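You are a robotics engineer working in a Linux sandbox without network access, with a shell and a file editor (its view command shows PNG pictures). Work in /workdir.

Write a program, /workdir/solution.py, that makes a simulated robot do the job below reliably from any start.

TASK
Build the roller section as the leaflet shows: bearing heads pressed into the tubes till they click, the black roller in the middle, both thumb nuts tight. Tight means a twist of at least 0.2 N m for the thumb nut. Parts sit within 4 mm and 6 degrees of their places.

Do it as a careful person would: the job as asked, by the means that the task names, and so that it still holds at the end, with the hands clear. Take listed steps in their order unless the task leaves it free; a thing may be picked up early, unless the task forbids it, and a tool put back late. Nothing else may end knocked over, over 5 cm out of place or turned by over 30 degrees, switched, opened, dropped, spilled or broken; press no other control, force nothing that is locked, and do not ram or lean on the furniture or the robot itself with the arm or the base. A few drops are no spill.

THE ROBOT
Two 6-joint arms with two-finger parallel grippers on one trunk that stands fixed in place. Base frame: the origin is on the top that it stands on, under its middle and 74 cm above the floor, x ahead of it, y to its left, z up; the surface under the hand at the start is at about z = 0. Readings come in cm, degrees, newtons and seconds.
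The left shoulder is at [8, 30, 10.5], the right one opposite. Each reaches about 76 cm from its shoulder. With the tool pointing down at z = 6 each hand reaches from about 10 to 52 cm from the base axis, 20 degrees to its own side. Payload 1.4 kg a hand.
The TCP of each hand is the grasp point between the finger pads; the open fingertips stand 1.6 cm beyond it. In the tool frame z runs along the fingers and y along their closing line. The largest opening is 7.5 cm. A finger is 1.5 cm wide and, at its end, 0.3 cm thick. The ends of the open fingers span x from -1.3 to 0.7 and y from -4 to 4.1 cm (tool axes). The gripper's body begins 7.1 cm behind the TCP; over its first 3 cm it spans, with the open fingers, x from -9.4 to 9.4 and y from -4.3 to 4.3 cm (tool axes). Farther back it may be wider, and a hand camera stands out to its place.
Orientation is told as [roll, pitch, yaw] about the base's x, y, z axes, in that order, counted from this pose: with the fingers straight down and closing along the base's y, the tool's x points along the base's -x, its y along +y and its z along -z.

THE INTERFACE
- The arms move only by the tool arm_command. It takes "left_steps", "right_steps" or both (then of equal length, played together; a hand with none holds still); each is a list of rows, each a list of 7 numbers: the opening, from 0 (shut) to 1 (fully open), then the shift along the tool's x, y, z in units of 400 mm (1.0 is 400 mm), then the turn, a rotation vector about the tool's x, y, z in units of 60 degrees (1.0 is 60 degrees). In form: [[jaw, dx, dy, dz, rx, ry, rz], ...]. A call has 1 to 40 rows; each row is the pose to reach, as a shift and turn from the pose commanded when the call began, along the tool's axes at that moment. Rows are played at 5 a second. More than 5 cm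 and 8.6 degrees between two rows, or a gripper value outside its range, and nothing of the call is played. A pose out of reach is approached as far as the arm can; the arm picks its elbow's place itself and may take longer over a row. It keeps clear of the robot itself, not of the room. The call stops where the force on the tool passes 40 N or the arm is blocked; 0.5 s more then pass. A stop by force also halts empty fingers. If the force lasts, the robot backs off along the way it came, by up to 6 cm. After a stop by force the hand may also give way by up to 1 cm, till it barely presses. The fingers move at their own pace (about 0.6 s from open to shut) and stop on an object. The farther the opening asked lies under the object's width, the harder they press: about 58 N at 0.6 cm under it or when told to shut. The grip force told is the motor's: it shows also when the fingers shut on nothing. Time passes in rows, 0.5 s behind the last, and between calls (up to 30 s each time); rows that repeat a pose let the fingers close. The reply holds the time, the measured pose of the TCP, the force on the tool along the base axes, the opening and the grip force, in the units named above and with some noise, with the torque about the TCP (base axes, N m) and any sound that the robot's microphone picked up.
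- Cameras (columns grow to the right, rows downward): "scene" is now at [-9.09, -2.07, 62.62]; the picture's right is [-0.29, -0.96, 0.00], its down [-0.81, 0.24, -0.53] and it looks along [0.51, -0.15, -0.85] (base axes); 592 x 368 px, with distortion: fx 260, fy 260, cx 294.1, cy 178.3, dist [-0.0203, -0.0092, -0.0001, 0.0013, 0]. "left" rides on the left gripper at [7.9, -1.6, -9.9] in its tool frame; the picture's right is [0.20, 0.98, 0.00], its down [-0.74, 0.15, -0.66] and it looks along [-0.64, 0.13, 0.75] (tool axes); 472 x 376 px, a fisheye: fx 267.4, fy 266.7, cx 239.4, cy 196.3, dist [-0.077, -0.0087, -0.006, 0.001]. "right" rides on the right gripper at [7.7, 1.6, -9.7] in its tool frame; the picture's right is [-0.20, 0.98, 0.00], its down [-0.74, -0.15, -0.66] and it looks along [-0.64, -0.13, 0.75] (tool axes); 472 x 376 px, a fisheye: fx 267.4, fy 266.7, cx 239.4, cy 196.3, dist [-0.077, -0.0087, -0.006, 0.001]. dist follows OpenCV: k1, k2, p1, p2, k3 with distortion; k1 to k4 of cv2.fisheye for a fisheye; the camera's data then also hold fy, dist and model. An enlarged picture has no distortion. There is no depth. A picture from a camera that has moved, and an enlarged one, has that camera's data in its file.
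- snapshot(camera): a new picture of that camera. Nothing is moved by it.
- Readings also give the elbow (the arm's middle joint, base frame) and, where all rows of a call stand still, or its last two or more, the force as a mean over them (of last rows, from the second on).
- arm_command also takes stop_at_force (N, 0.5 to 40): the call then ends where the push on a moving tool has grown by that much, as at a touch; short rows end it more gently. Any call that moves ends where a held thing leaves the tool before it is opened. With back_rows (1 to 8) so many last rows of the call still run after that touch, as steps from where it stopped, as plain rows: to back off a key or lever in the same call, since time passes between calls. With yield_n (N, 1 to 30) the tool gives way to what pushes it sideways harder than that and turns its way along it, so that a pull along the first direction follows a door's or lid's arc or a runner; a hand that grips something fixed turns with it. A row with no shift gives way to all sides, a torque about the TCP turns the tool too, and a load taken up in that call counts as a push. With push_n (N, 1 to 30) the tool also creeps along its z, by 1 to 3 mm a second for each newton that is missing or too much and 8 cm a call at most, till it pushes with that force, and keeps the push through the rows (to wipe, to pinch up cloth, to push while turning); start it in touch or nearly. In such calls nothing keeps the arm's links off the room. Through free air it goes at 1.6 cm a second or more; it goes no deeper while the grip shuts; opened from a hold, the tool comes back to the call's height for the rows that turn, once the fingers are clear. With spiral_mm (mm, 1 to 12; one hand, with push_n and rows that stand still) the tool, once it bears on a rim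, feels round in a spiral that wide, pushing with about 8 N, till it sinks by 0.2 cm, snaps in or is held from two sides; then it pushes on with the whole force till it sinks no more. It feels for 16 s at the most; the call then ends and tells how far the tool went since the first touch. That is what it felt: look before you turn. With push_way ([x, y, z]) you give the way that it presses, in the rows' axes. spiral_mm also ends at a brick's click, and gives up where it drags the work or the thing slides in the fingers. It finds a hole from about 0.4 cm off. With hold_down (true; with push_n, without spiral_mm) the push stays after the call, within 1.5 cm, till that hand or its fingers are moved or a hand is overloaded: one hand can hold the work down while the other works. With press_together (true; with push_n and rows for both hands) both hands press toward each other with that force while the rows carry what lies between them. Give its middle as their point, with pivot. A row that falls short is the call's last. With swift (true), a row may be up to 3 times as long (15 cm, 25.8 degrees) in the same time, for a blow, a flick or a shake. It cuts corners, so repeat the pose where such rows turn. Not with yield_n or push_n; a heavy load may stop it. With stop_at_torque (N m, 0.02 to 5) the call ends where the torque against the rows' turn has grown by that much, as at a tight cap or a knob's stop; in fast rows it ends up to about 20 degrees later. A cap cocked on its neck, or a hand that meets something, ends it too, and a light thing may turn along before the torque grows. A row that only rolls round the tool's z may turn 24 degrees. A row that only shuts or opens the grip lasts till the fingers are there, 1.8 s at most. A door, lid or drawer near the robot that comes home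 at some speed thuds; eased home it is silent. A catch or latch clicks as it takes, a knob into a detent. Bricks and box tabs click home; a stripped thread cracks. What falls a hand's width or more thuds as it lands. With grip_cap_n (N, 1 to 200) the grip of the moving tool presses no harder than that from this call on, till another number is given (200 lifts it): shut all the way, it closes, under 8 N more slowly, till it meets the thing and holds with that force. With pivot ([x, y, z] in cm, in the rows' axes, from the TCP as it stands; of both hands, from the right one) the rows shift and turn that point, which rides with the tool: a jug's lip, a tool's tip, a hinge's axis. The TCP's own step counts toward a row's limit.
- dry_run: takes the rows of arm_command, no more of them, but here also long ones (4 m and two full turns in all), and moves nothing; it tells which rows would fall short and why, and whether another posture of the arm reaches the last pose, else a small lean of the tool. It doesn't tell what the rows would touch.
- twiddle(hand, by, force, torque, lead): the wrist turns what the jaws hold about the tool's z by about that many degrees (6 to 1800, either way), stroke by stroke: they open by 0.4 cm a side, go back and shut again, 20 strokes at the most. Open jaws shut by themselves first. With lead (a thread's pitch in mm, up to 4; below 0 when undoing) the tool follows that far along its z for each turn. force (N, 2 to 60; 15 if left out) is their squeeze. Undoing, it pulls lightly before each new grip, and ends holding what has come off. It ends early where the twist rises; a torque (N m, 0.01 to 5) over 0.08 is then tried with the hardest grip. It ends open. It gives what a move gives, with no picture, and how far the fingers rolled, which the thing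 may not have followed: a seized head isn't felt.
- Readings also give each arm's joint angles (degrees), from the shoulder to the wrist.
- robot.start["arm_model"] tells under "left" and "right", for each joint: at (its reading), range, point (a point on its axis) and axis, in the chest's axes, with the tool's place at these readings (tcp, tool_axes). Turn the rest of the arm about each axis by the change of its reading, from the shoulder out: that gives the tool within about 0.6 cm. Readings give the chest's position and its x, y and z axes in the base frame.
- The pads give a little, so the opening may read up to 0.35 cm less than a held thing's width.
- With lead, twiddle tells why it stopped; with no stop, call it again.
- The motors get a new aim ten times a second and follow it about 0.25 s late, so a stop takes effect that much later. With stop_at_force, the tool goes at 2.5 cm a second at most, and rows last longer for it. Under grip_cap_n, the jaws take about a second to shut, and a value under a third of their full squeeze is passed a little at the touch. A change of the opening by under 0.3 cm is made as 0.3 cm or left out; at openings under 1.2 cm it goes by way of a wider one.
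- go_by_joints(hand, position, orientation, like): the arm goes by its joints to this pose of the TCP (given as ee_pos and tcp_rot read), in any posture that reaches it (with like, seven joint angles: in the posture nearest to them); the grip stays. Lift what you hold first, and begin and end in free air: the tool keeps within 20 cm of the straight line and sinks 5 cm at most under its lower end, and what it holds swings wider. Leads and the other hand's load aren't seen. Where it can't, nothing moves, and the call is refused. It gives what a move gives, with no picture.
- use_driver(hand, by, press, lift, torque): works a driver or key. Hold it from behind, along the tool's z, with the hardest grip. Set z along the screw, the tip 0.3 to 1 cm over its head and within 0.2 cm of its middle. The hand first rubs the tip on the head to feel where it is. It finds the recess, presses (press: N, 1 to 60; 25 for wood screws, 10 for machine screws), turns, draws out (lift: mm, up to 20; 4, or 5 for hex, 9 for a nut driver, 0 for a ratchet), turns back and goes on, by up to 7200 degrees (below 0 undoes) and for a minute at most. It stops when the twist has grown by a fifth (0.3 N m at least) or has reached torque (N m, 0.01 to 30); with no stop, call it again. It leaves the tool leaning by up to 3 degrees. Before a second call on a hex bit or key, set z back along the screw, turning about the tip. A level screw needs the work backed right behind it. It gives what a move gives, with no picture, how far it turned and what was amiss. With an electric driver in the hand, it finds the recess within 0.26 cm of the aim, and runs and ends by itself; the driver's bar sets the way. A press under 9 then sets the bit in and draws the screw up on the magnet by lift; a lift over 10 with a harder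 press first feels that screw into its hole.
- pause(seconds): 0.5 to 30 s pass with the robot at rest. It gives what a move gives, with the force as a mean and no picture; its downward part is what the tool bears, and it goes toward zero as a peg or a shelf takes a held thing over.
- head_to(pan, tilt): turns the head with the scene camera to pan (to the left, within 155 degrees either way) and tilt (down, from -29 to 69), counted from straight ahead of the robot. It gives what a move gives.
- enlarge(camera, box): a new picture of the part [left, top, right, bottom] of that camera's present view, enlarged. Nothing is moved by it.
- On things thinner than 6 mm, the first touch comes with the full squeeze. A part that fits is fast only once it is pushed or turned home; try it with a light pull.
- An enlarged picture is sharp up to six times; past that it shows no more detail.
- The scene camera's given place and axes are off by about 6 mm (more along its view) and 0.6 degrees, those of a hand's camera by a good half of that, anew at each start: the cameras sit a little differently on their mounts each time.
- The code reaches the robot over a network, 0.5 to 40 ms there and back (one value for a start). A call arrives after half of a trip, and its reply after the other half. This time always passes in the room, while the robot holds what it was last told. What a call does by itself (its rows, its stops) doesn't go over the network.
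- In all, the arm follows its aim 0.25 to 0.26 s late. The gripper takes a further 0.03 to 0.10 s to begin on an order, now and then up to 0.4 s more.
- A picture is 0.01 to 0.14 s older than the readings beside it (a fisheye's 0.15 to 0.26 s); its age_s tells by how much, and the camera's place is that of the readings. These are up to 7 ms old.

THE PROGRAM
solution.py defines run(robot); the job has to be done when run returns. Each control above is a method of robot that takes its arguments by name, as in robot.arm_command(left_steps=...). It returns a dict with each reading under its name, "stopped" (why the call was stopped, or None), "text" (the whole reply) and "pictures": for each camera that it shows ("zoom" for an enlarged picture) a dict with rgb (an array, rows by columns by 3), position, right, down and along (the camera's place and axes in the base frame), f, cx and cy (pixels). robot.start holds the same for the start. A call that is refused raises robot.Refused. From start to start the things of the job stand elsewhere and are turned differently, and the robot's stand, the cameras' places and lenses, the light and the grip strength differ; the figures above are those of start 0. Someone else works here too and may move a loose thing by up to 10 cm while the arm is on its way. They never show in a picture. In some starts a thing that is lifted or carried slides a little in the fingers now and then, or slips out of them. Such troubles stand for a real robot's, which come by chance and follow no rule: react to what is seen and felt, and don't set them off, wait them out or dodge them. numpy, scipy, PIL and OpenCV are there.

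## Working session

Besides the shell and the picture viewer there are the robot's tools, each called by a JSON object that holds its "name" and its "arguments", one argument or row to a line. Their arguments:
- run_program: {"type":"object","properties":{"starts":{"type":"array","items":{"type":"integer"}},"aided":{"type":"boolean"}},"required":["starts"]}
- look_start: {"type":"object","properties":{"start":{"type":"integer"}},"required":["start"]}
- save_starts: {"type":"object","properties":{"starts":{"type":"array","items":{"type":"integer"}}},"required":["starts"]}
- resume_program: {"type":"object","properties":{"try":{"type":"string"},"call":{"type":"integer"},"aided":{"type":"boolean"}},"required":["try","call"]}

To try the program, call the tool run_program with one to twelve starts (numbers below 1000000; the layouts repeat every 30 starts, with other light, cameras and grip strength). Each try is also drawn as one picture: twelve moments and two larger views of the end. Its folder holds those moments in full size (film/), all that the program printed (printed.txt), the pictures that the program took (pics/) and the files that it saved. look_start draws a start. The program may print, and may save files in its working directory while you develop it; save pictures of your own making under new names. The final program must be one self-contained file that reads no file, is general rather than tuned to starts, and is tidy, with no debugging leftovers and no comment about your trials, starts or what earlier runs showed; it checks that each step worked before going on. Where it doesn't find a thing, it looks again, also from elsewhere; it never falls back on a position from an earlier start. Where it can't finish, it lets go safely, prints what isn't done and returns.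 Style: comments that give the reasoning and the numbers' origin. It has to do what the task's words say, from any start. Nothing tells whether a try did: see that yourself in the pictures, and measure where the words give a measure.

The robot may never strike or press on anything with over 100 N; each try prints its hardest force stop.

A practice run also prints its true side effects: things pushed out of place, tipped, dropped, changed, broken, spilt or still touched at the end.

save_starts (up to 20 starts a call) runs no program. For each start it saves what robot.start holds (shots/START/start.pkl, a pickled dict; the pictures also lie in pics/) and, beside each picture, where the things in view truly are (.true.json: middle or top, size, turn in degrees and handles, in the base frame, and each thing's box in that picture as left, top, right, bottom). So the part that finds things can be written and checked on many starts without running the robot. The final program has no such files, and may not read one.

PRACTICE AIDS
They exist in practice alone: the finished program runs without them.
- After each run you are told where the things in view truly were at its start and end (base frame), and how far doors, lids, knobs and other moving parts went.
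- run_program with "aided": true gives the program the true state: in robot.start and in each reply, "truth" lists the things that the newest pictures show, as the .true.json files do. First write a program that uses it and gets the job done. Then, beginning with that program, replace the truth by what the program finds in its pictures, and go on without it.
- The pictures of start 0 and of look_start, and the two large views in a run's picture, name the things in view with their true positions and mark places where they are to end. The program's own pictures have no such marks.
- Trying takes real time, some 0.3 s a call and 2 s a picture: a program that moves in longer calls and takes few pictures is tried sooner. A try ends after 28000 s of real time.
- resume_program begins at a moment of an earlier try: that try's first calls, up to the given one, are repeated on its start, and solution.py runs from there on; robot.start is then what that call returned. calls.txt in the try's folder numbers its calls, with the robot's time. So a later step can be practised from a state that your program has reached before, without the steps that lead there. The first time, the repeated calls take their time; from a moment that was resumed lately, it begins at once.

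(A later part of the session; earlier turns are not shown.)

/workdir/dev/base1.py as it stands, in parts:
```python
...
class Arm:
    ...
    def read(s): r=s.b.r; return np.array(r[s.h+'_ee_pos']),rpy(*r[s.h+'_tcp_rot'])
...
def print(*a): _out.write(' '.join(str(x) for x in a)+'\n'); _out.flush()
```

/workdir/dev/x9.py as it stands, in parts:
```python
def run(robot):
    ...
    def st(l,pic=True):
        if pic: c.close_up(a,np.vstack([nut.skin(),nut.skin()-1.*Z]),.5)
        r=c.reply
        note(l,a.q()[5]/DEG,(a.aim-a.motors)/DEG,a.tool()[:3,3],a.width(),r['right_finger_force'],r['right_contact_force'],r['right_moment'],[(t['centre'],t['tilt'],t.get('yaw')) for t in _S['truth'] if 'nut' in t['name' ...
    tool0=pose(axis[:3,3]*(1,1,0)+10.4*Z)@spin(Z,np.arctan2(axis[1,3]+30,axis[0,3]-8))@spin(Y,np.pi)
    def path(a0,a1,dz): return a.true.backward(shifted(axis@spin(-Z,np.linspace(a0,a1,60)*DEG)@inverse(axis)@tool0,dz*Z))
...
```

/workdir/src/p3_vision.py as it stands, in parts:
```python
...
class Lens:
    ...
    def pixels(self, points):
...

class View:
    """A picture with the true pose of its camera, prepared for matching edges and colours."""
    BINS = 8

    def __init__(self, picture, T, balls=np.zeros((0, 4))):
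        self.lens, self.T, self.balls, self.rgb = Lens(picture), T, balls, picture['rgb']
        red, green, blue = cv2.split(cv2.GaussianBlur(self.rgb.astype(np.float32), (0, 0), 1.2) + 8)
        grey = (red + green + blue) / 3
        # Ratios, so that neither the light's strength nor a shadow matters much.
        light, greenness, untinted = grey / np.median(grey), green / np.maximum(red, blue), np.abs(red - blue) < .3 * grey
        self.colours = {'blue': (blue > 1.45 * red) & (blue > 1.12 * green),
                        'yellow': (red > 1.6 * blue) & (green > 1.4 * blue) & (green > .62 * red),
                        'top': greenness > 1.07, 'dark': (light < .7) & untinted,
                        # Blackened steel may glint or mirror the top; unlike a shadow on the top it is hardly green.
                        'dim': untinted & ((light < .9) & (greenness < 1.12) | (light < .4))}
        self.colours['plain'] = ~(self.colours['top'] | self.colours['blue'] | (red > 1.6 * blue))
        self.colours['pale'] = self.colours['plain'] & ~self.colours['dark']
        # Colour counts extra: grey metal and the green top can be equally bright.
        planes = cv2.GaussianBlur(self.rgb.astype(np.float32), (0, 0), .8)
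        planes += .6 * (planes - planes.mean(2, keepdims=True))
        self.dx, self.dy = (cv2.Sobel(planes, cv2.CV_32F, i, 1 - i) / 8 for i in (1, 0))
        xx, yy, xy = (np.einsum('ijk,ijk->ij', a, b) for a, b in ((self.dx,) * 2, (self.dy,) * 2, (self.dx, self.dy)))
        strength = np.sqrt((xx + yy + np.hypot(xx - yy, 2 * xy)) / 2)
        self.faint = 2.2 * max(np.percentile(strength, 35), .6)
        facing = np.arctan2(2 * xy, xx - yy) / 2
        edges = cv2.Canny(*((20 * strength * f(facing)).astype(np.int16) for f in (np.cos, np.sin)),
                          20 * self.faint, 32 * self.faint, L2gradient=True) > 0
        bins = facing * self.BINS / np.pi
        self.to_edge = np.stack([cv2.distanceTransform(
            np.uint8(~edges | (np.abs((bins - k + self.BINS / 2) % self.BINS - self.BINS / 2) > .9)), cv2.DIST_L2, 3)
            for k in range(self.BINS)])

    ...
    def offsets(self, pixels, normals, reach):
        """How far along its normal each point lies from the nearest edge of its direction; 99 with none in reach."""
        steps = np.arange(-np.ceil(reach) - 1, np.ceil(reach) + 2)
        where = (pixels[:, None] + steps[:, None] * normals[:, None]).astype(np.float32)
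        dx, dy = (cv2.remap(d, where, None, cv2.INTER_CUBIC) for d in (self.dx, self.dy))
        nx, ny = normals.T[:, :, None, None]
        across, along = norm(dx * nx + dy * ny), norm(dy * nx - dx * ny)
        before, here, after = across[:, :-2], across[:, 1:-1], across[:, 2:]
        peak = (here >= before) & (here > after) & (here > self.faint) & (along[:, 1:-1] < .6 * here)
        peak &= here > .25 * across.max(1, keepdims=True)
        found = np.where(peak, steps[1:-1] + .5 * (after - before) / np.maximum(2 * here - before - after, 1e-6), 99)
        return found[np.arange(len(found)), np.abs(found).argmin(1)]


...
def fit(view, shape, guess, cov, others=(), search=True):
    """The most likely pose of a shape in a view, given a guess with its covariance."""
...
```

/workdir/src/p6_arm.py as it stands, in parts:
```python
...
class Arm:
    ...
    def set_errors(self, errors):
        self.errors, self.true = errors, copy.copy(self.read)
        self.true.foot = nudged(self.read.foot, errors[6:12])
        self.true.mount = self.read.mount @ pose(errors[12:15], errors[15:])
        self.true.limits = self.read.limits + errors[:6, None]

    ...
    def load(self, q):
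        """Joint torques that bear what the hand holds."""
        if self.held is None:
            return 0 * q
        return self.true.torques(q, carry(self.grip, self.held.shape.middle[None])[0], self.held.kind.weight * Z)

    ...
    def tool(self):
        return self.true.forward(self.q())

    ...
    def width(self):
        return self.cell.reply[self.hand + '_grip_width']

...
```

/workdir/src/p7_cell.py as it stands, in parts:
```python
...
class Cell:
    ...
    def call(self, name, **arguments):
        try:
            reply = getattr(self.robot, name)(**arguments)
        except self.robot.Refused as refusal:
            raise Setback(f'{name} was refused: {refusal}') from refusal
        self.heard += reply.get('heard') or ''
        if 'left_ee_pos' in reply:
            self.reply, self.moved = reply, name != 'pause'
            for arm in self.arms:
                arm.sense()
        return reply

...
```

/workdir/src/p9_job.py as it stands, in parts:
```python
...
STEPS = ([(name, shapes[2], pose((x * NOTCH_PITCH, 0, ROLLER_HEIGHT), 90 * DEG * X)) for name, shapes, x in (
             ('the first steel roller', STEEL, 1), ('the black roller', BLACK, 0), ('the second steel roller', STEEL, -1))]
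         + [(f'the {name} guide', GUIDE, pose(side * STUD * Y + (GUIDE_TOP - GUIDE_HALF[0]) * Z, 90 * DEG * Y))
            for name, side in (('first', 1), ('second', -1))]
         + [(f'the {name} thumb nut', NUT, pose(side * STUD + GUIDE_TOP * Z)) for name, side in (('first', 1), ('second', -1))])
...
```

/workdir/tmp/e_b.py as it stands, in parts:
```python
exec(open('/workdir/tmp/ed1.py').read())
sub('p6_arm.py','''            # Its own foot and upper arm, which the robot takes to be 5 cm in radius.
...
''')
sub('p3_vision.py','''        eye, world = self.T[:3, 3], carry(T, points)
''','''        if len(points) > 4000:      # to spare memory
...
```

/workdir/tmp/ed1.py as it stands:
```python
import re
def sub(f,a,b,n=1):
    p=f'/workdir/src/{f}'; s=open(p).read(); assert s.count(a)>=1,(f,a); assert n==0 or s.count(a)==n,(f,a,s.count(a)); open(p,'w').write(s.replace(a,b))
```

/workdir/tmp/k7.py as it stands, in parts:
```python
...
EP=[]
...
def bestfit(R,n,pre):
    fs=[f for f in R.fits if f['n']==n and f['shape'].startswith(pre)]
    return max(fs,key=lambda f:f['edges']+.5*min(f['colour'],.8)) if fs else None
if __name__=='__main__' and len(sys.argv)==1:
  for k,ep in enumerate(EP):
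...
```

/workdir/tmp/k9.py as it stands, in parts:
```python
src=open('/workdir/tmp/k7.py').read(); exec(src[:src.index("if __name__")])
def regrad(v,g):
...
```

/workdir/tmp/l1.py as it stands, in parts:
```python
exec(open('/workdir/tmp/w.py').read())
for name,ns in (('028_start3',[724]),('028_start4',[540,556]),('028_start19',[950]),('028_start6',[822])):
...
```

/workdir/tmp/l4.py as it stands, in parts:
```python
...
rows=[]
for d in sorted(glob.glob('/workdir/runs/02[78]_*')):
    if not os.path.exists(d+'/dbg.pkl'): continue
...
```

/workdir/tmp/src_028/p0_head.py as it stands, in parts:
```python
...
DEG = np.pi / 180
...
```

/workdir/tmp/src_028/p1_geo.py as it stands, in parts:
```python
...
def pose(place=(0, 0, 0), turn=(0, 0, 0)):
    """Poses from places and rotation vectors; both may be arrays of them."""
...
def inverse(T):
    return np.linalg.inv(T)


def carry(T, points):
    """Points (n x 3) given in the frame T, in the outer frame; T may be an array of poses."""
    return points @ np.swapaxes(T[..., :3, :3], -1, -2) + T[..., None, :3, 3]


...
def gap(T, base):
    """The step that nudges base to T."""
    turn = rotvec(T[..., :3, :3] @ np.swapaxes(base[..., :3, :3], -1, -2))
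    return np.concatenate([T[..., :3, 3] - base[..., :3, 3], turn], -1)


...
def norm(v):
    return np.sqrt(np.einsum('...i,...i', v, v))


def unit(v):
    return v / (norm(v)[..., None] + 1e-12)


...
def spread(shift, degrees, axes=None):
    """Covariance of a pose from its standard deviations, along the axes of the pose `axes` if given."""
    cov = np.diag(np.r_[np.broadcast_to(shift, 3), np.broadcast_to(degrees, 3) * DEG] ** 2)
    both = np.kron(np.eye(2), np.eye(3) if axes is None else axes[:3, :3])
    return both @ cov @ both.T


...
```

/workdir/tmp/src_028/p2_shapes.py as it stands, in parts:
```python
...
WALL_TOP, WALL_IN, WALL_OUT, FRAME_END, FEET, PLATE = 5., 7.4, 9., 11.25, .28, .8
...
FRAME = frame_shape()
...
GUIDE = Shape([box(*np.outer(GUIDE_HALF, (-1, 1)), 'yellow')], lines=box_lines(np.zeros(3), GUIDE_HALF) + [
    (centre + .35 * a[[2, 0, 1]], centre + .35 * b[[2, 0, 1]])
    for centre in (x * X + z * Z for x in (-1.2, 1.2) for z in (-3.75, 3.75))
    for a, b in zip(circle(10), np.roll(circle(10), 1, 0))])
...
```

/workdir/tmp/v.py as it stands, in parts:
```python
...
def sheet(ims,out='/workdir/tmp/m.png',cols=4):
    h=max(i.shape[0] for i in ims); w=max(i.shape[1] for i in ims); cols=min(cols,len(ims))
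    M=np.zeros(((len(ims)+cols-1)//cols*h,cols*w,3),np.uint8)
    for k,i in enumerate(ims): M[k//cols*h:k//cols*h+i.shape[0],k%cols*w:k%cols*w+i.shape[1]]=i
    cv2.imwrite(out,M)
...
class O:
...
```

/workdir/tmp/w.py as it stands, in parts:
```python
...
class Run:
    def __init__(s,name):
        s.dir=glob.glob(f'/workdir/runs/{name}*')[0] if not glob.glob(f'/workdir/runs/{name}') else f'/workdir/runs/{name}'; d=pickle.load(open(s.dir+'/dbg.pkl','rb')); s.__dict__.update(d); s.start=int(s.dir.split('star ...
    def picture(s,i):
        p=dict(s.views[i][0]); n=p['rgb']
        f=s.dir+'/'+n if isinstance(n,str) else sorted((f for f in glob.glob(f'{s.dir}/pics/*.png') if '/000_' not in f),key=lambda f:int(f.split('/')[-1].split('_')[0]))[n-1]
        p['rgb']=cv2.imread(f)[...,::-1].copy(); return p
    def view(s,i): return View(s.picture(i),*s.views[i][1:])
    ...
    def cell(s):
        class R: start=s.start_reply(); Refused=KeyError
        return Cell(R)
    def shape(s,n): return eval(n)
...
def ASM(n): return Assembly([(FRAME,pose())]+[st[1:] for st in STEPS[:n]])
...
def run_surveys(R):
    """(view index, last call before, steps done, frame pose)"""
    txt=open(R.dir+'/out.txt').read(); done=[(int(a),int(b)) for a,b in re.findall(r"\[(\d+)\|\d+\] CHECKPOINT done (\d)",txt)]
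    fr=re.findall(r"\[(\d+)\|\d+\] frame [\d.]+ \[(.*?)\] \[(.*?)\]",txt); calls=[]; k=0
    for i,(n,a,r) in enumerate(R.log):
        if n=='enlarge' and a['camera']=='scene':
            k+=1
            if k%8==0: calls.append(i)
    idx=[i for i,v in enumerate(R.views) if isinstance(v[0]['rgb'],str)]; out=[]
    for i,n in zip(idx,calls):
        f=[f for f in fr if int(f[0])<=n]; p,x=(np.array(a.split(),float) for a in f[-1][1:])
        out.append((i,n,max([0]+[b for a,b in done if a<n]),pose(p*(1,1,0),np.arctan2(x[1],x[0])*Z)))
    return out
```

```bash
cd /workdir; export OMP_NUM_THREADS=1; cat > tmp/e_c.py <<'EOF'
exec(open('/workdir/tmp/ed1.py').read())
sub('p3_vision.py','''        planes = cv2.GaussianBlur(self.rgb.astype(np.float32), (0, 0), .8)
''','''        planes, self.light = (cv2.GaussianBlur(np.float32(self.rgb) ** power, (0, 0), .8) for power in (1, GAMMA))
''')
sub('p3_vision.py','''        steps = np.arange(-np.ceil(reach) - 1, np.ceil(reach) + 2)
        where = (pixels[:, None] + steps[:, None] * normals[:, None]).astype(np.float32)
        dx, dy = (cv2.remap(d, where, None, cv2.INTER_CUBIC) for d in (self.dx, self.dy))
''','''        def profile(image, steps):
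            where = pixels[:, None] + steps[..., None] * normals[:, None]
            return cv2.remap(image, np.float32(where), None, cv2.INTER_CUBIC, borderMode=cv2.BORDER_REPLICATE)

        steps = np.arange(-np.ceil(reach) - 1, np.ceil(reach) + 2)
        dx, dy = profile(self.dx, steps), profile(self.dy, steps)
''')
sub('p3_vision.py','''        return found[np.arange(len(found)), np.abs(found).argmin(1)]
''','''        found = found[np.arange(len(found)), np.abs(found).argmin(1)]
        # A lens blurs light, not grey values; in these an edge lies toward its dark side, and dark things look small.
        steps = np.arange(-11, 12) / 4
        light = profile(self.light, found[:, None] + steps)
        rise = norm(np.float64(light[:, 6:] - light[:, :-6])) ** 8 + 1e-9
        return found + rise @ steps[3:-3] / rise.sum(1)
''')
sub('p3_vision.py','''class View:
''','''GAMMA = 2.2


class View:
''')
EOF
python tmp/e_c.py
cat > tmp/l5.py <<'EOF'
exec(open('/workdir/tmp/w.py').read())
import os
def episodes():
  for d in sorted(glob.glob('/workdir/runs/02[78]_*')):
    if not os.path.exists(d+'/dbg.pkl'): continue
    L=open(d+'/out.txt').read().split('\n'); err={}; eps=[]; ep=None
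    for l in L:
        if not l.startswith('['): continue
        n=int(l[1:l.index('|')])
        m=re.search(r'errors (\w+) \[(.*?)\]',l)
        if m: err[m[1]]=np.array(m[2].split(),float)*np.r_[[DEG] * 6, [1] * 3, [DEG] * 3, [1] * 3, [DEG] * 3]
        m=re.search(r'hover (\w+) (\w+ \w+)',l)
        if m: ep=dict(hand=m[1],name=m[2],n0=n,desc=[])
        if ' descent ' in l and ep: ep['desc'].append(n)
        m=re.search(r'CHECKPOINT done (\d)',l)
        if m and ep and ep['desc']: ep['step']=int(m[1])-1; ep['err']=err[ep['hand']]; eps.append(ep); ep=None
    yield d.split('/')[-1],eps
def squared(shape,grip):
    facing=grip[1,:3]; normal=np.round(facing) if shape is GUIDE else unit(facing*(X+Y))
    g=pose(turn=np.cross(grip[:3,:3]@normal,Y))@grip; g[1,3]=0; return g
def best(fs): return max(fs,key=lambda f:f['edges']+.5*min(f['colour'],.8))
if __name__=='__main__' and sys.argv[1:2]==['go']:
  out=[]; _o=View.offsets
  for name,eps in episodes():
    R=Run(name); c=R.cell()
    for ep in eps:
        if ep['step']>4: continue
        a=getattr(c,ep['hand']); a.set_errors(ep['err']); n=ep['desc'][-1]
        f=best([f for f in R.fits if f['n']==n]); v=R.view(f['view']); sh=R.shape(f['shape']); tool=v.T@inverse(a.true.mount)
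        fr=[g for g in R.fits if g['n']<n and (g['shape'] or '').startswith(('ASM','FRAME'))][-1]; F=fr['guess']; k=ep['step']
        oth=[O(R.shape(s),T) for s,T in f['others'] if s and not s.startswith(('ASM','FRAME'))]
        asm=ASM(k); placed=[O(st[1],F@st[2]) for st in STEPS[:k]]
        seat=STEPS[k][2]
        pts=np.outer((-WALL_IN,WALL_IN),Z) if k<3 else np.array([(0,0,-3.75),(0,0,3.75)])
        res={}
        for gam in (0,1):
            light=v.light
            if not gam: v.light=cv2.GaussianBlur(np.float32(v.rgb),(0,0),.8)
            grip=inverse(tool)@f['T']; lever=np.eye(6); lever[:3,3:]=np.cross(np.eye(3),tool[:3,3]-f['T'][:3,3])
            P={'old':fit(v,sh,f['T'],lever@spread((.5,.15,.5),(2,8,2),tool)@lever.T,oth+[O(asm,F)],search=False).T,
               'sq':fit(v,sh,tool@squared(sh,grip),lever@spread((.5,.08,.5),(.7,8,.7),tool)@lever.T,oth+[O(asm,F)],search=False).T}
            me=[O(sh,f['T'])]
            Fs={'prior':F,'asm':fit(v,asm,F,spread(.15,.3),oth+me).T,'frame':fit(v,FRAME,F,spread(.15,.3),oth+me+placed).T,'tight':fit(v,FRAME,F,spread(.07,.15),oth+me+placed).T}
            v.light=light
            for p,T in P.items():
                for q,G in Fs.items():
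                    e=carry(inverse(G)@T,pts); w=carry(seat,pts); w=w[cdist(e,w).argmin(1)]; res[gam,p,q]=(e-w)
            res[gam,'grip']=gap(inverse(tool)@P['old'],squared(sh,inverse(tool)@P['old']))
        out.append((name,k,ep['hand'],len(ep['desc']),v.lens.fisheye,res))
        print(name,k,ep['hand'],len(ep['desc']),v.lens.fisheye,res[1,'sq','prior'].ravel(),res[1,'sq','frame'].ravel(),res[1,'grip'][1].round(2),res[1,'grip'][3:]/DEG,flush=True)
  pickle.dump(out,open('tmp/l5.pkl','wb'))
EOF
time python tmp/l5.py go 2>&1 | cut -c1-200 > tmp/l5.txt; head -40 tmp/l5.txt
```

```text
027_start0 0 left 1 False [ 0.09 -0.06 -0.06  0.07 -0.06 -0.09] [ 0.06 -0.07  0.04  0.03 -0.07  0.01] 0.08 [-0.02  0.   -0.04]
027_start0 1 right 1 False [-0.05 -0.07 -0.06 -0.04 -0.07 -0.08] [-0.04 -0.1   0.   -0.04 -0.1   0.01] 0.05 [-0.05  0.   -0.13]
027_start0 2 right 1 False [ 0.05  0.02 -0.13 -0.    0.02 -0.11] [ 0.03  0.04 -0.    0.01  0.04  0.02] 0.06 [ 0.14 -0.    0.21]
027_start0 3 right 2 False [0.04 0.05 0.04 0.04 0.08 0.09] [-0.13 -0.02  0.07 -0.13 -0.03  0.13] -0.03 [ 3.99 -0.   -0.68]
027_start13 0 right 1 False [-0.04 -0.02 -0.03  0.04 -0.02 -0.04] [-0.04 -0.04 -0.    0.03 -0.04 -0.02] 0.04 [-0.03 -0.   -0.04]
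027_start13 1 left 2 True [-0.05 -0.04 -0.15  0.02 -0.04 -0.16] [-0.03  0.05  0.1   0.02  0.05  0.07] 0.04 [-0.01 -0.   -0.08]
027_start13 2 left 1 True [ 0.08 -0.22 -0.05  0.07 -0.22 -0.15] [-0.04  0.    0.09 -0.01  0.   -0.01] 0.04 [-0.11 -0.    0.71]
027_start13 3 right 2 True [-0.01 -0.05 -0.08 -0.01 -0.05 -0.1 ] [ 0.11 -0.06 -0.    0.11 -0.09 -0.04] 0.03 [-0.77  0.   -0.17]
027_start13 4 right 2 False [-0.03  0.05  0.16 -0.03  0.03  0.21] [0.02 0.06 0.21 0.02 0.04 0.27] 0.03 [ 0.96  0.   -0.29]
027_start14 0 right 4 True [-0.05  0.05 -0.04 -0.1   0.05 -0.06] [ 0.    0.08  0.02 -0.04  0.08  0.  ] 0.02 [0.07 0.   0.16]
027_start17 0 left 1 True [ 0.11 -0.01 -0.09  0.05 -0.01 -0.09] [ 0.03 -0.03  0.04 -0.04 -0.03  0.04] 0.03 [-0.06  0.   -0.28]
027_start17 1 left 1 True [ 0.12  0.06 -0.04  0.06  0.05 -0.05] [ 0.01  0.05  0.   -0.05  0.05  0.01] 0.03 [-0.02  0.   -0.09]
027_start17 2 left 1 True [ 0.03  0.1   0.09  0.1   0.1  -0.05] [-0.02  0.1   0.15  0.06  0.1   0.05] 0.06 [ 0.12 -0.   -0.35]
027_start17 3 left 2 False [0.09 0.   0.28 0.09 0.01 0.23] [ 0.19 -0.07  0.41  0.19 -0.06  0.38] 0.19 [-5.74  0.    0.89]
027_start17 4 right 2 False [ 0.11  0.1   0.09  0.11  0.11 -0.02] [ 0.14  0.09  0.01  0.14  0.12 -0.12] 0.04 [-0.05  0.   -0.24]
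027_start2 0 left 1 False [ 0.1  -0.01 -0.28  0.04 -0.01 -0.24] [ 0.08 -0.07  0.01 -0.02 -0.07 -0.  ] 0.03 [-0. -0. -0.]
027_start2 1 left 1 True [ 0.13  0.09 -0.02  0.13  0.09  0.14] [-0.06  0.07  0.01 -0.06  0.08  0.17] 0.01 [ 0.   -0.    0.01]
027_start2 2 left 1 True [ 0.08  0.04 -0.21  0.15  0.04 -0.21] [-0.03  0.09  0.03 -0.    0.09  0.02] 0.01 [0.06 0.   0.32]
027_start2 3 right 3 True [-0.09 -0.01 -0.02 -0.09 -0.1  -0.02] [-0.02 -0.05  0.06 -0.02 -0.1   0.04] -0.04 [ 0.77  0.   -0.18]
027_start2 4 right 2 False [0.01 0.08 0.22 0.01 0.06 0.14] [0.02 0.13 0.19 0.02 0.12 0.04] 0.07 [-1.72  0.    0.16]
027_start5 0 left 1 True [ 0.05  0.06  0.06  0.02  0.06 -0.02] [-0.02 -0.    0.09 -0.08 -0.    0.05] 0.04 [ 0.06 -0.    0.19]
027_start5 1 left 1 True [ 0.01 -0.07  0.2   0.03 -0.06  0.51] [-0.06 -0.07  0.32  0.   -0.07  0.54] 0.03 [-0.03  0.   -0.07]
027_start5 2 left 1 True [-0.01 -0.03 -0.11  0.07 -0.03 -0.06] [-0.05 -0.05  0.    0.03 -0.05  0.05] 0.03 [ 0.05 -0.    0.32]
027_start5 3 right 2 False [ 0.01 -0.05 -0.06  0.01 -0.05 -0.04] [-0.12 -0.14 -0.21 -0.12 -0.14 -0.19] 0.05 [0.38 0.   0.03]
027_start5 4 right 2 False [-0.03  0.09 -0.1  -0.03  0.11 -0.05] [-0.06  0.01  0.17 -0.06  0.02  0.2 ] 0.07 [-0.34  0.    0.07]
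027_start8 0 right 1 True [-0.05 -0.06  0.    0.01 -0.06  0.07] [-0.05 -0.08 -0.04 -0.   -0.08  0.06] 0.08 [-0.02 -0.    0.24]
027_start8 1 right 1 True [ 0.03 -0.01  0.04 -0.   -0.01 -0.01] [-0.04 -0.02  0.04 -0.05 -0.02  0.02] 0.08 [-0.02  0.   -0.15]
027_start8 2 right 1 True [ 0.06  0.05 -0.01 -0.02  0.05 -0.07] [ 0.01  0.02  0.08 -0.05  0.02  0.06] 0.06 [-0.06 -0.   -0.23]
027_start8 3 right 2 False [-0.08  0.07  0.02 -0.08  0.03  0.02] [ 0.08 -0.09  0.11  0.08 -0.11  0.09] 0.08 [-0.08  0.   -0.02]
027_start8 4 right 2 False [0.05 0.03 0.31 0.05 0.07 0.4 ] [-0.1  -0.09  0.4  -0.1  -0.08  0.44] 0.07 [-0.34 -0.    0.32]
028_start10 0 left 1 True [ 0.05 -0.02  0.04 -0.04 -0.02  0.06] [ 0.02 -0.08 -0.   -0.06 -0.08  0.02] 0.01 [-0.07 -0.   -0.26]
028_start10 1 left 2 False [ 0.03 -0.02 -0.03 -0.01 -0.02 -0.07] [ 0.04 -0.02  0.01 -0.01 -0.02 -0.  ] 0.05 [0.01 0.   0.02]
028_start10 2 left 1 True [-0.08 -0.06  0.01 -0.03 -0.05  0.06] [-0.06 -0.05  0.03 -0.01 -0.05  0.06] 0.03 [ 0.08 -0.    0.32]
028_start10 3 right 3 True [-0.09  0.02  0.67 -0.09  0.01  0.67] [-0.12  0.02  0.45 -0.12  0.03  0.44] -0.2 [ 6.17 -0.   -1.  ]
028_start10 4 right 3 False [ 0.   -0.01  0.33  0.   -0.04  0.19] [ 0.06 -0.06  0.21  0.06 -0.08  0.1 ] 0.01 [-0.57 -0.   -0.2 ]
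028_start11 0 left 1 True [-0.11 -0.   -0.18 -0.04 -0.   -0.2 ] [-0.07  0.    0.04  0.04  0.    0.01] 0.02 [-0.02 -0.   -0.1 ]
028_start11 1 left 1 True [-0.07  0.04 -0.09 -0.06  0.04 -0.06] [-0.04  0.07  0.01 -0.01  0.07 -0.02] 0.01 [-0.01 -0.   -0.07]
028_start11 2 left 1 True [-0.07  0.04 -0.07 -0.03  0.04 -0.14] [ 0.01  0.05  0.02  0.02  0.05 -0.01] -0.01 [-0.03 -0.   -0.19]
028_start11 3 right 13 True [-0.08  0.06  0.48 -0.08  0.03  0.55] [-0.08  0.03  0.24 -0.08  0.03  0.3 ] -0.16 [ 5.66 -0.   -1.36]
028_start11 4 right 2 False [-0.03  0.07  0.25 -0.03  0.05  0.22] [-0.01 -0.04  0.34 -0.01 -0.06  0.26] 0.02 [ 0.03 -0.   -0.07]
real	2m2.729s
user	2m1.029s
sys	0m0.362s
```

```bash
cd /workdir; export OMP_NUM_THREADS=1; cat > tmp/l6.py <<'EOF'
import pickle,numpy as np
np.set_printoptions(precision=3,suppress=True,linewidth=200)
out=pickle.load(open('tmp/l5.pkl','rb'))
for nm,sel in (('roller',lambda k:k<3),('guide',lambda k:k>=3)):
    o=[x for x in out if sel(x[1])]; print(nm,len(o))
    for key in o[0][5]:
        if key[1]=='grip': 
            g=np.array([x[5][key] for x in o]); print(key,np.median(g,0),g.std(0)); continue
        e=np.array([x[5][key] for x in o]).reshape(-1,3); print(key,'rms',np.sqrt((e**2).mean(0)),'max',np.abs(e).max(0),'mean',e.mean(0))
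EOF
python tmp/l6.py; tail -n +41 tmp/l5.txt | awk '$2>=3'
```

```text
roller 49
(0, 'old', 'prior') rms [0.069 0.098 0.13 ] max [0.172 0.364 0.55 ] mean [ 0.023  0.011 -0.042]
(0, 'old', 'asm') rms [0.037 0.064 0.098] max [0.08  0.127 0.509] mean [-0.01   0.003  0.029]
(0, 'old', 'frame') rms [0.036 0.065 0.097] max [0.083 0.175 0.506] mean [-0.01   0.006  0.03 ]
(0, 'old', 'tight') rms [0.036 0.067 0.092] max [0.089 0.185 0.482] mean [-0.008  0.005  0.025]
(0, 'sq', 'prior') rms [0.069 0.098 0.131] max [0.171 0.363 0.56 ] mean [ 0.023  0.012 -0.041]
(0, 'sq', 'asm') rms [0.037 0.064 0.098] max [0.081 0.129 0.51 ] mean [-0.01   0.004  0.029]
(0, 'sq', 'frame') rms [0.036 0.065 0.097] max [0.084 0.17  0.507] mean [-0.01   0.007  0.03 ]
(0, 'sq', 'tight') rms [0.036 0.067 0.092] max [0.09  0.18  0.482] mean [-0.008  0.006  0.025]
(0, 'grip') [-0.     0.042  0.     0.     0.    -0.   ] [0.    0.023 0.    0.001 0.    0.004]
(1, 'old', 'prior') rms [0.07  0.097 0.131] max [0.17  0.364 0.528] mean [ 0.024  0.01  -0.039]
(1, 'old', 'asm') rms [0.042 0.063 0.099] max [0.135 0.143 0.548] mean [-0.008  0.001  0.036]
(1, 'old', 'frame') rms [0.045 0.064 0.098] max [0.135 0.143 0.543] mean [-0.009  0.008  0.037]
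(1, 'old', 'tight') rms [0.039 0.066 0.093] max [0.079 0.151 0.531] mean [-0.009  0.003  0.029]
(1, 'sq', 'prior') rms [0.07  0.097 0.132] max [0.17  0.364 0.546] mean [ 0.024  0.011 -0.039]
(1, 'sq', 'asm') rms [0.042 0.063 0.1  ] max [0.134 0.145 0.549] mean [-0.008  0.002  0.036]
(1, 'sq', 'frame') rms [0.045 0.064 0.099] max [0.134 0.138 0.543] mean [-0.009  0.009  0.037]
(1, 'sq', 'tight') rms [0.039 0.066 0.093] max [0.081 0.146 0.531] mean [-0.009  0.003  0.028]
(1, 'grip') [-0.     0.041  0.    -0.    -0.    -0.001] [0.    0.024 0.    0.001 0.    0.004]
guide 25
(0, 'old', 'prior') rms [0.064 0.095 0.257] max [0.124 0.272 0.647] mean [-0.005 -0.014  0.193]
(0, 'old', 'asm') rms [0.077 0.088 0.239] max [0.163 0.202 0.582] mean [ 0.003 -0.036  0.184]
(0, 'old', 'frame') rms [0.127 0.113 0.248] max [0.313 0.263 0.549] mean [-0.031 -0.063  0.165]
(0, 'old', 'tight') rms [0.09  0.105 0.242] max [0.22  0.262 0.56 ] mean [-0.007 -0.049  0.184]
(0, 'sq', 'prior') rms [0.068 0.066 0.287] max [0.122 0.146 0.736] mean [-0.018  0.019  0.22 ]
(0, 'sq', 'asm') rms [0.077 0.065 0.267] max [0.175 0.136 0.693] mean [-0.01  -0.003  0.211]
(0, 'sq', 'frame') rms [0.128 0.082 0.273] max [0.313 0.201 0.563] mean [-0.044 -0.03   0.192]
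(0, 'sq', 'tight') rms [0.092 0.073 0.269] max [0.222 0.122 0.599] mean [-0.02  -0.016  0.211]
(0, 'grip') [-0.     0.023 -0.    -0.001  0.    -0.002] [0.001 0.081 0.004 0.049 0.    0.012]
(1, 'old', 'prior') rms [0.062 0.099 0.229] max [0.156 0.284 0.607] mean [ 0.01  -0.021  0.15 ]
(1, 'old', 'asm') rms [0.081 0.091 0.216] max [0.176 0.211 0.513] mean [ 0.024 -0.042  0.141]
(1, 'old', 'frame') rms [0.098 0.112 0.217] max [0.296 0.27  0.524] mean [ 0.018 -0.055  0.123]
(1, 'old', 'tight') rms [0.093 0.107 0.213] max [0.208 0.266 0.555] mean [ 0.013 -0.048  0.142]
(1, 'sq', 'prior') rms [0.059 0.066 0.258] max [0.111 0.142 0.673] mean [-0.007  0.011  0.176]
(1, 'sq', 'asm') rms [0.068 0.064 0.24 ] max [0.144 0.129 0.595] mean [ 0.007 -0.009  0.167]
(1, 'sq', 'frame') rms [0.089 0.078 0.24 ] max [0.192 0.14  0.526] mean [ 0.001 -0.022  0.149]
(1, 'sq', 'tight') rms [0.089 0.074 0.237] max [0.209 0.126 0.556] mean [-0.004 -0.015  0.168]
(1, 'grip') [-0.     0.015 -0.    -0.     0.    -0.003] [0.001 0.087 0.004 0.049 0.    0.011]
028_start12 3 right 2 False [-0.03 -0.05  0.34 -0.03 -0.1   0.22] [ 0.11 -0.04  0.4   0.12 -0.09  0.29] -0.14 [ 6.39  0.   -2.35]
028_start12 4 right 2 False [ 0.03 -0.06  0.44  0.03 -0.08  0.53] [ 0.13 -0.09  0.48  0.13 -0.1   0.53] 0.01 [-0.08 -0.    0.49]
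028_start15 3 right 2 True [-0.07 -0.09  0.08 -0.07 -0.11  0.06] [-0.01 -0.09 -0.04 -0.01 -0.09 -0.09] -0.11 [ 5.39  0.   -1.14]
028_start15 4 right 2 False [ 0.09 -0.02  0.34  0.09 -0.03  0.25] [-0.02 -0.02  0.33 -0.02 -0.06  0.2 ] 0.09 [-1.38  0.   -0.18]
028_start19 3 right 2 True [-0.    0.05  0.1  -0.   -0.03  0.05] [ 0.   -0.08 -0.04 -0.   -0.13 -0.13] -0.02 [ 0.15 -0.    0.09]
028_start19 4 right 2 True [0.09 0.06 0.08 0.09 0.04 0.03] [-0.02  0.05  0.16 -0.02  0.03  0.12] -0.01 [-0.02 -0.   -0.1 ]
028_start7 3 right 2 True [-0.05 -0.05  0.21 -0.05 -0.01  0.24] [-0.13 -0.02  0.14 -0.13 -0.02  0.16] -0.13 [ 4.3  -0.   -0.61]
028_start7 4 right 5 False [-0.02 -0.    0.03 -0.02  0.07  0.06] [-0.03 -0.07  0.09 -0.03 -0.01  0.01] 0.03 [-0.92  0.   -0.16]
028_start9 3 right 2 True [-0.06 -0.04  0.2  -0.06 -0.07  0.17] [ 0.    0.12 -0.09  0.    0.08 -0.17] 0.0 [0.24 0.   0.13]
028_start9 4 right 2 False [-0.03  0.14  0.18 -0.03  0.13  0.1 ] [0.03 0.09 0.07 0.03 0.11 0.06] 0.04 [-0.16  0.   -0.1 ]
```

```bash
cd /workdir; sed -n '/^\[44[0-9]/,/^\[504/p' runs/028_start3/out.txt | cut -c1-200 | awk '/settle/{s=$0;next} {if(s)print s; s=""; print}' | head -60; for s in 4 6 7; do grep "descent.*tube" runs/028_start$s/out.txt; done
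```

```text
[444|817]    settle 0.11 [-0.03  0.1   0.03]
[448|825]   sight black tube 0.80 0.86 196 [-0.    0.   -0.02] 1.98 err[0.54 0.7  0.07] t94
[448|825]   descent black tube [-0.04 -0.28  1.74 -0.03 -0.32  0.62] [1.6, -0.7, 0.6]
[451|830]   sight black tube 0.82 0.88 197 [ 0.  0. -0.] 0.03 err[0.49 0.66 0.12] t91
[451|830]   sight frame 0.74 0.93 281 [0.11 0.02 0.1 ] 0.10 err[0.56 0.7  0.19] t0
[457|838]    settle 0.11 [-0.07  0.09  0.03]
[461|844]   sight black tube 0.79 0.84 195 [-0.    0.   -0.02] 1.41 err[0.54 0.74 0.11] t93
[461|844]   descent black tube [-0.01 -0.49  1.73 -0.   -0.51  0.89] [1.9, -0.5, 0.5]
[464|850]   sight black tube 0.81 0.88 195 [0.   0.01 0.01] 0.00 err[0.55 0.7  0.1 ] t91
[464|850]   sight frame 0.74 0.93 284 [0.13 0.04 0.08] 0.05 err[0.58 0.71 0.17] t0
[470|857]    settle 0.14 [-0.08  0.08 -0.04]
[474|864]   sight black tube 0.82 0.87 193 [-0.    0.01 -0.02] 1.56 err[0.56 0.77 0.14] t93
[474|864]   descent black tube [ 0.09 -0.17  1.89  0.05 -0.2   1.04] [2.1, -0.9, 0.7]
[477|869]   sight black tube 0.80 0.88 194 [0. 0. 0.] 0.03 err[0.57 0.72 0.11] t91
[477|869]   sight frame 0.74 0.93 270 [0.13 0.03 0.09] 0.19 err[0.57 0.7  0.18] t0
[483|879]    settle 0.04 [-0.02 -0.01 -0.03]
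[485|880]   sight black tube 0.84 0.88 194 [-0.    0.   -0.01] 0.06 err[0.54 0.74 0.14] t90
[485|880]   sight frame 0.73 0.87 293 [0.13 0.1  0.11] 0.04 err[0.58 0.76 0.2 ] t0
[485|880]    settle 0.04 [0.01 0.02 0.01]
[489|890]   sight black tube 0.82 0.90 192 [ 0.   -0.02  0.06] 4.25 err[0.47 0.78 0.14] t87
[489|890]   descent black tube [ 0.06 -0.06  0.91 -0.02 -0.09  1.75] [2.0, -2.2, 0.7]
[492|894]   sight black tube 0.85 0.90 197 [-0. -0.  0.] 0.03 err[0.55 0.76 0.17] t90
[492|894]   sight frame 0.71 0.93 295 [0.13 0.06 0.17] 0.15 err[0.58 0.73 0.26] t0
[498|902]    settle 0.10 [-0.07  0.04 -0.05]
[502|908]   sight black tube 0.84 0.84 196 [-0.  0. -0.] 0.69 err[0.57 0.75 0.13] t92
[502|908]   descent black tube [-0.05 -0.07  1.7  -0.02 -0.08  1.21] [1.4, -0.9, -1.6]
[503|912] SETBACK the black tube does not go into its place
[516|922]   sight frame 0.79 0.96 525 [-0.17  0.01  0.27] 0.30 err[0.29 0.66 0.36] t0
[516|922]   sight frame 0.88 1.00 83 [-0.35 -0.24  0.5 ] 1.71 err[ 4.67 38.2  -0.89] t0
[516|922]   sight steel tube 0.88 0.75 138 [-0.13 -0.05  0.14] 0.13 err[0.25 0.85 0.17] t90
[516|922]   sight side guide 0.99 1.00 182 [-0.04  0.04  0.07] 0.07 err[0.61 0.59 0.11] t0
[516|922]   sight side guide 0.98 1.00 182 [-0.05  0.05  0.06] 0.07 err[0.65 0.65 0.09] t0
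[516|922]   sight thumb nut 0.87 1.00 76 [-0.11 -0.08  0.18] 0.44 err[0.07 0.79 0.22] t0
[516|922]   sight thumb nut 0.84 1.00 79 [-0.11 -0.08  0.15] 0.04 err[0.1  0.84 0.16] t0
[516|922]   sight frame 0.87 0.98 83 [ 0.01 -0.01 -0.01] 0.36 err[ -2.01 -26.02  -3.81] t0
[516|922]   sight frame 0.73 1.00 85 [ 0.07  0.17 -0.11] 0.47 err[-0.37 30.78 -3.91] t0
[516|922]   sight bearing head 0.89 0.97 143 [ 0.05 -0.04 -0.11] 0.15 err[ 0.61  0.4  -0.18] t24
[516|922]   sight bearing head 0.81 0.89 105 [ 0.06 -0.04 -0.11] 0.14 err[0.62 0.42 0.  ] t134
[516|922] hover left black tube 0.64 [34.75 -3.84  4.1 ] [-0.08  1.   -0.  ] [ 0.02 -0.26 -0.96]
[519|935]   sight black tube 0.83 0.87 194 [-0.02  0.02 -0.48] 3.96 err[0.61 0.76 0.09] t93
[519|935]   sight frame 0.75 0.88 291 [0.2  0.08 0.1 ] 0.16 err[0.64 0.75 0.19] t0
[526|946]    settle 0.12 [ 0.   -0.05  0.28]
[528|946]   sight black tube 0.84 0.83 195 [ 0.    0.   -0.01] 0.08 err[0.64 0.8  0.18] t90
[528|946]   sight frame 0.76 0.87 279 [0.2  0.1  0.12] 0.21 err[0.65 0.78 0.21] t0
[534|954]    settle 0.23 [ 0.13 -0.16  0.21]
[538|962]   sight black tube 0.82 0.90 189 [0.   0.   0.07] 4.98 err[0.56 0.83 0.04] t85
[538|962]   descent black tube [-0.09  0.38  0.46 -0.08  0.33  1.77] [1.5, -4.3, 1.6]
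[541|967]   sight black tube 0.84 0.84 193 [ 0.  0. -0.] 0.04 err[0.59 0.71 0.19] t89
[541|967]   sight frame 0.77 0.88 294 [0.13 0.06 0.14] 0.12 err[0.58 0.73 0.23] t0
[547|974]    settle 0.13 [ 0.09 -0.07  0.15]
[551|982]   sight black tube 0.86 0.91 190 [ 0.01 -0.    0.08] 6.24 err[0.52 0.75 0.03] t84
[551|982]   descent black tube [-0.05  0.36  0.06 -0.07  0.27  1.72] [1.6, -3.1, 2.5]
[554|987]   sight black tube 0.83 0.87 198 [-0.   -0.    0.01] 0.08 err[0.57 0.75 0.15] t89
[554|987]   sight frame 0.72 0.88 293 [0.11 0.06 0.15] 0.10 err[0.56 0.73 0.24] t0
[560|995]    settle 0.06 [0.   0.04 0.06]
[564|1003]   sight black tube 0.87 0.82 165 [ 0.03 -0.    0.09] 6.47 err[0.53 0.82 0.05] t84
[564|1003]   descent black tube [-0.01  0.18  0.07 -0.04  0.09  1.73] [1.9, -2.1, 2.1]
[567|1009]   sight black tube 0.86 0.80 165 [-0.03 -0.   -0.03] 0.18 err[0.59 0.79 0.19] t89
[567|1009]   sight frame 0.73 0.90 266 [0.13 0.08 0.14] 0.04 err[0.58 0.75 0.23] t0
[573|1018]    settle 0.06 [-0.04  0.03 -0.03]
[226|419]   descent steel tube [-0.   -0.08 -0.1   0.02 -0.08 -0.07] [-2.5, 2.6, 6.0]
[438|781]   descent black tube [ 0.25 -0.25  1.75  0.26 -0.26  1.27] [1.2, -0.1, -0.1]
[451|802]   descent black tube [ 0.22 -0.25  1.84  0.26 -0.26  1.29] [0.4, 0.6, -1.3]
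[464|820]   descent black tube [ 0.03 -0.15  0.1   0.03 -0.15 -0.01] [0.8, -1.7, -1.2]
[408|794]   descent steel tube [-0.02 -0.18  1.6  -0.   -0.27 -0.05] [0.4, 3.0, 5.4]
[421|816]   descent steel tube [ 0.09 -0.2   1.87  0.14 -0.28  0.21] [2.7, -3.0, 0.5]
[434|837]   descent steel tube [ 0.04 -0.13 -0.06  0.07 -0.13 -0.08] [-0.1, -1.1, 5.3]
[692|1334]   descent black tube [-0.2  -0.01 -0.36 -0.18 -0.01 -0.29] [-2.8, -0.3, 5.6]
[229|424]   descent steel tube [-0.09  0.09 -0.03 -0.08  0.09 -0.07] [1.3, -0.7, 6.1]
[411|735]   descent black tube [-0.04 -0.03  0.85  0.01  0.02 -0.18] [-0.3, 2.5, 4.3]
[424|758]   descent black tube [-0.11  0.16  1.65 -0.15  0.25 -0.07] [-0.1, -0.3, 3.6]
[437|779]   descent black tube [-0.13  0.11 -0.12 -0.07  0.14 -0.16] [0.8, 0.2, 5.6]
[608|1079]   descent steel tube [-0.11 -0.   -0.09 -0.07  0.02 -0.14] [-0.4, 0.0, 5.8]
```

```bash
cd /workdir; export OMP_NUM_THREADS=1; cat > tmp/l7.py <<'EOF'
src=open('/workdir/tmp/l5.py').read(); exec(src[:src.index("if __name__")])
out={}
for name,eps in episodes():
    R=Run(name); c=R.cell(); txt=open(R.dir+'/out.txt').read()
    for h,e in re.findall(r'errors (\w+) \[(.*?)\]',txt): getattr(c,h).set_errors(np.array(e.split(),float)*np.r_[[DEG] * 6, [1] * 3, [DEG] * 3, [1] * 3, [DEG] * 3])
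    byn={}
    for f in R.fits:
        if f['shape'] in('HEAD','NUT') : byn.setdefault(f['n'],[]).append(f)
    for n,fs in byn.items():
        f=best(fs); h=R.log[n][1].get('camera')
        if h not in('left','right') or f['edges']<.6: continue
        r=[l[2] for l in R.log[:n] if 'left_ee_pos' in l[2]][-1]
        if r[h+'_finger_force']<20 or R.views[f['view']][0].get('model')=='fisheye': continue
        a=getattr(c,h); tool=R.views[f['view']][1]@inverse(a.true.mount); g=inverse(tool)@f['T']
        if norm(g[:3,3])>4: continue
        out.setdefault((f['shape'],round(r[h+'_grip_width']*2)/2),[]).append((g[1,3],np.arcsin(g[1,2])/DEG))
for k,v in sorted(out.items()):
    v=np.array(v); print(k,len(v),'y',np.percentile(v[:,0],(2,16,50,84,98)),'tilt',np.percentile(v[:,1],(2,16,50,84,98)))
EOF
python tmp/l7.py; python - <<'EOF'
import sys; sys.argv=['x','y']
src=open('/workdir/tmp/k7.py').read(); exec(src[:src.index("if __name__")])
ims=[]
for ep in EP:
    if len(ep['touch'])<2 or len(ims)>=8: continue
    R=Run(ep['run']); f=bestfit(R,ep['touch'][0][0],'NUT'); im=R.picture(f['view'])['rgb'][...,::-1]; ims.append(cv2.resize(im,None,fx=400/im.shape[1],fy=400/im.shape[1]))
sheet(ims)
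EOF
```

```text
('HEAD', 1.0) 346 y [-0.02 -0.    0.03  0.06  0.09] tilt [-0.26 -0.09  0.02  0.14  0.36]
('NUT', 2.5) 110 y [-0.03  0.04  0.07  0.1   0.15] tilt [-2.59 -0.71 -0.11  0.16  0.71]
```

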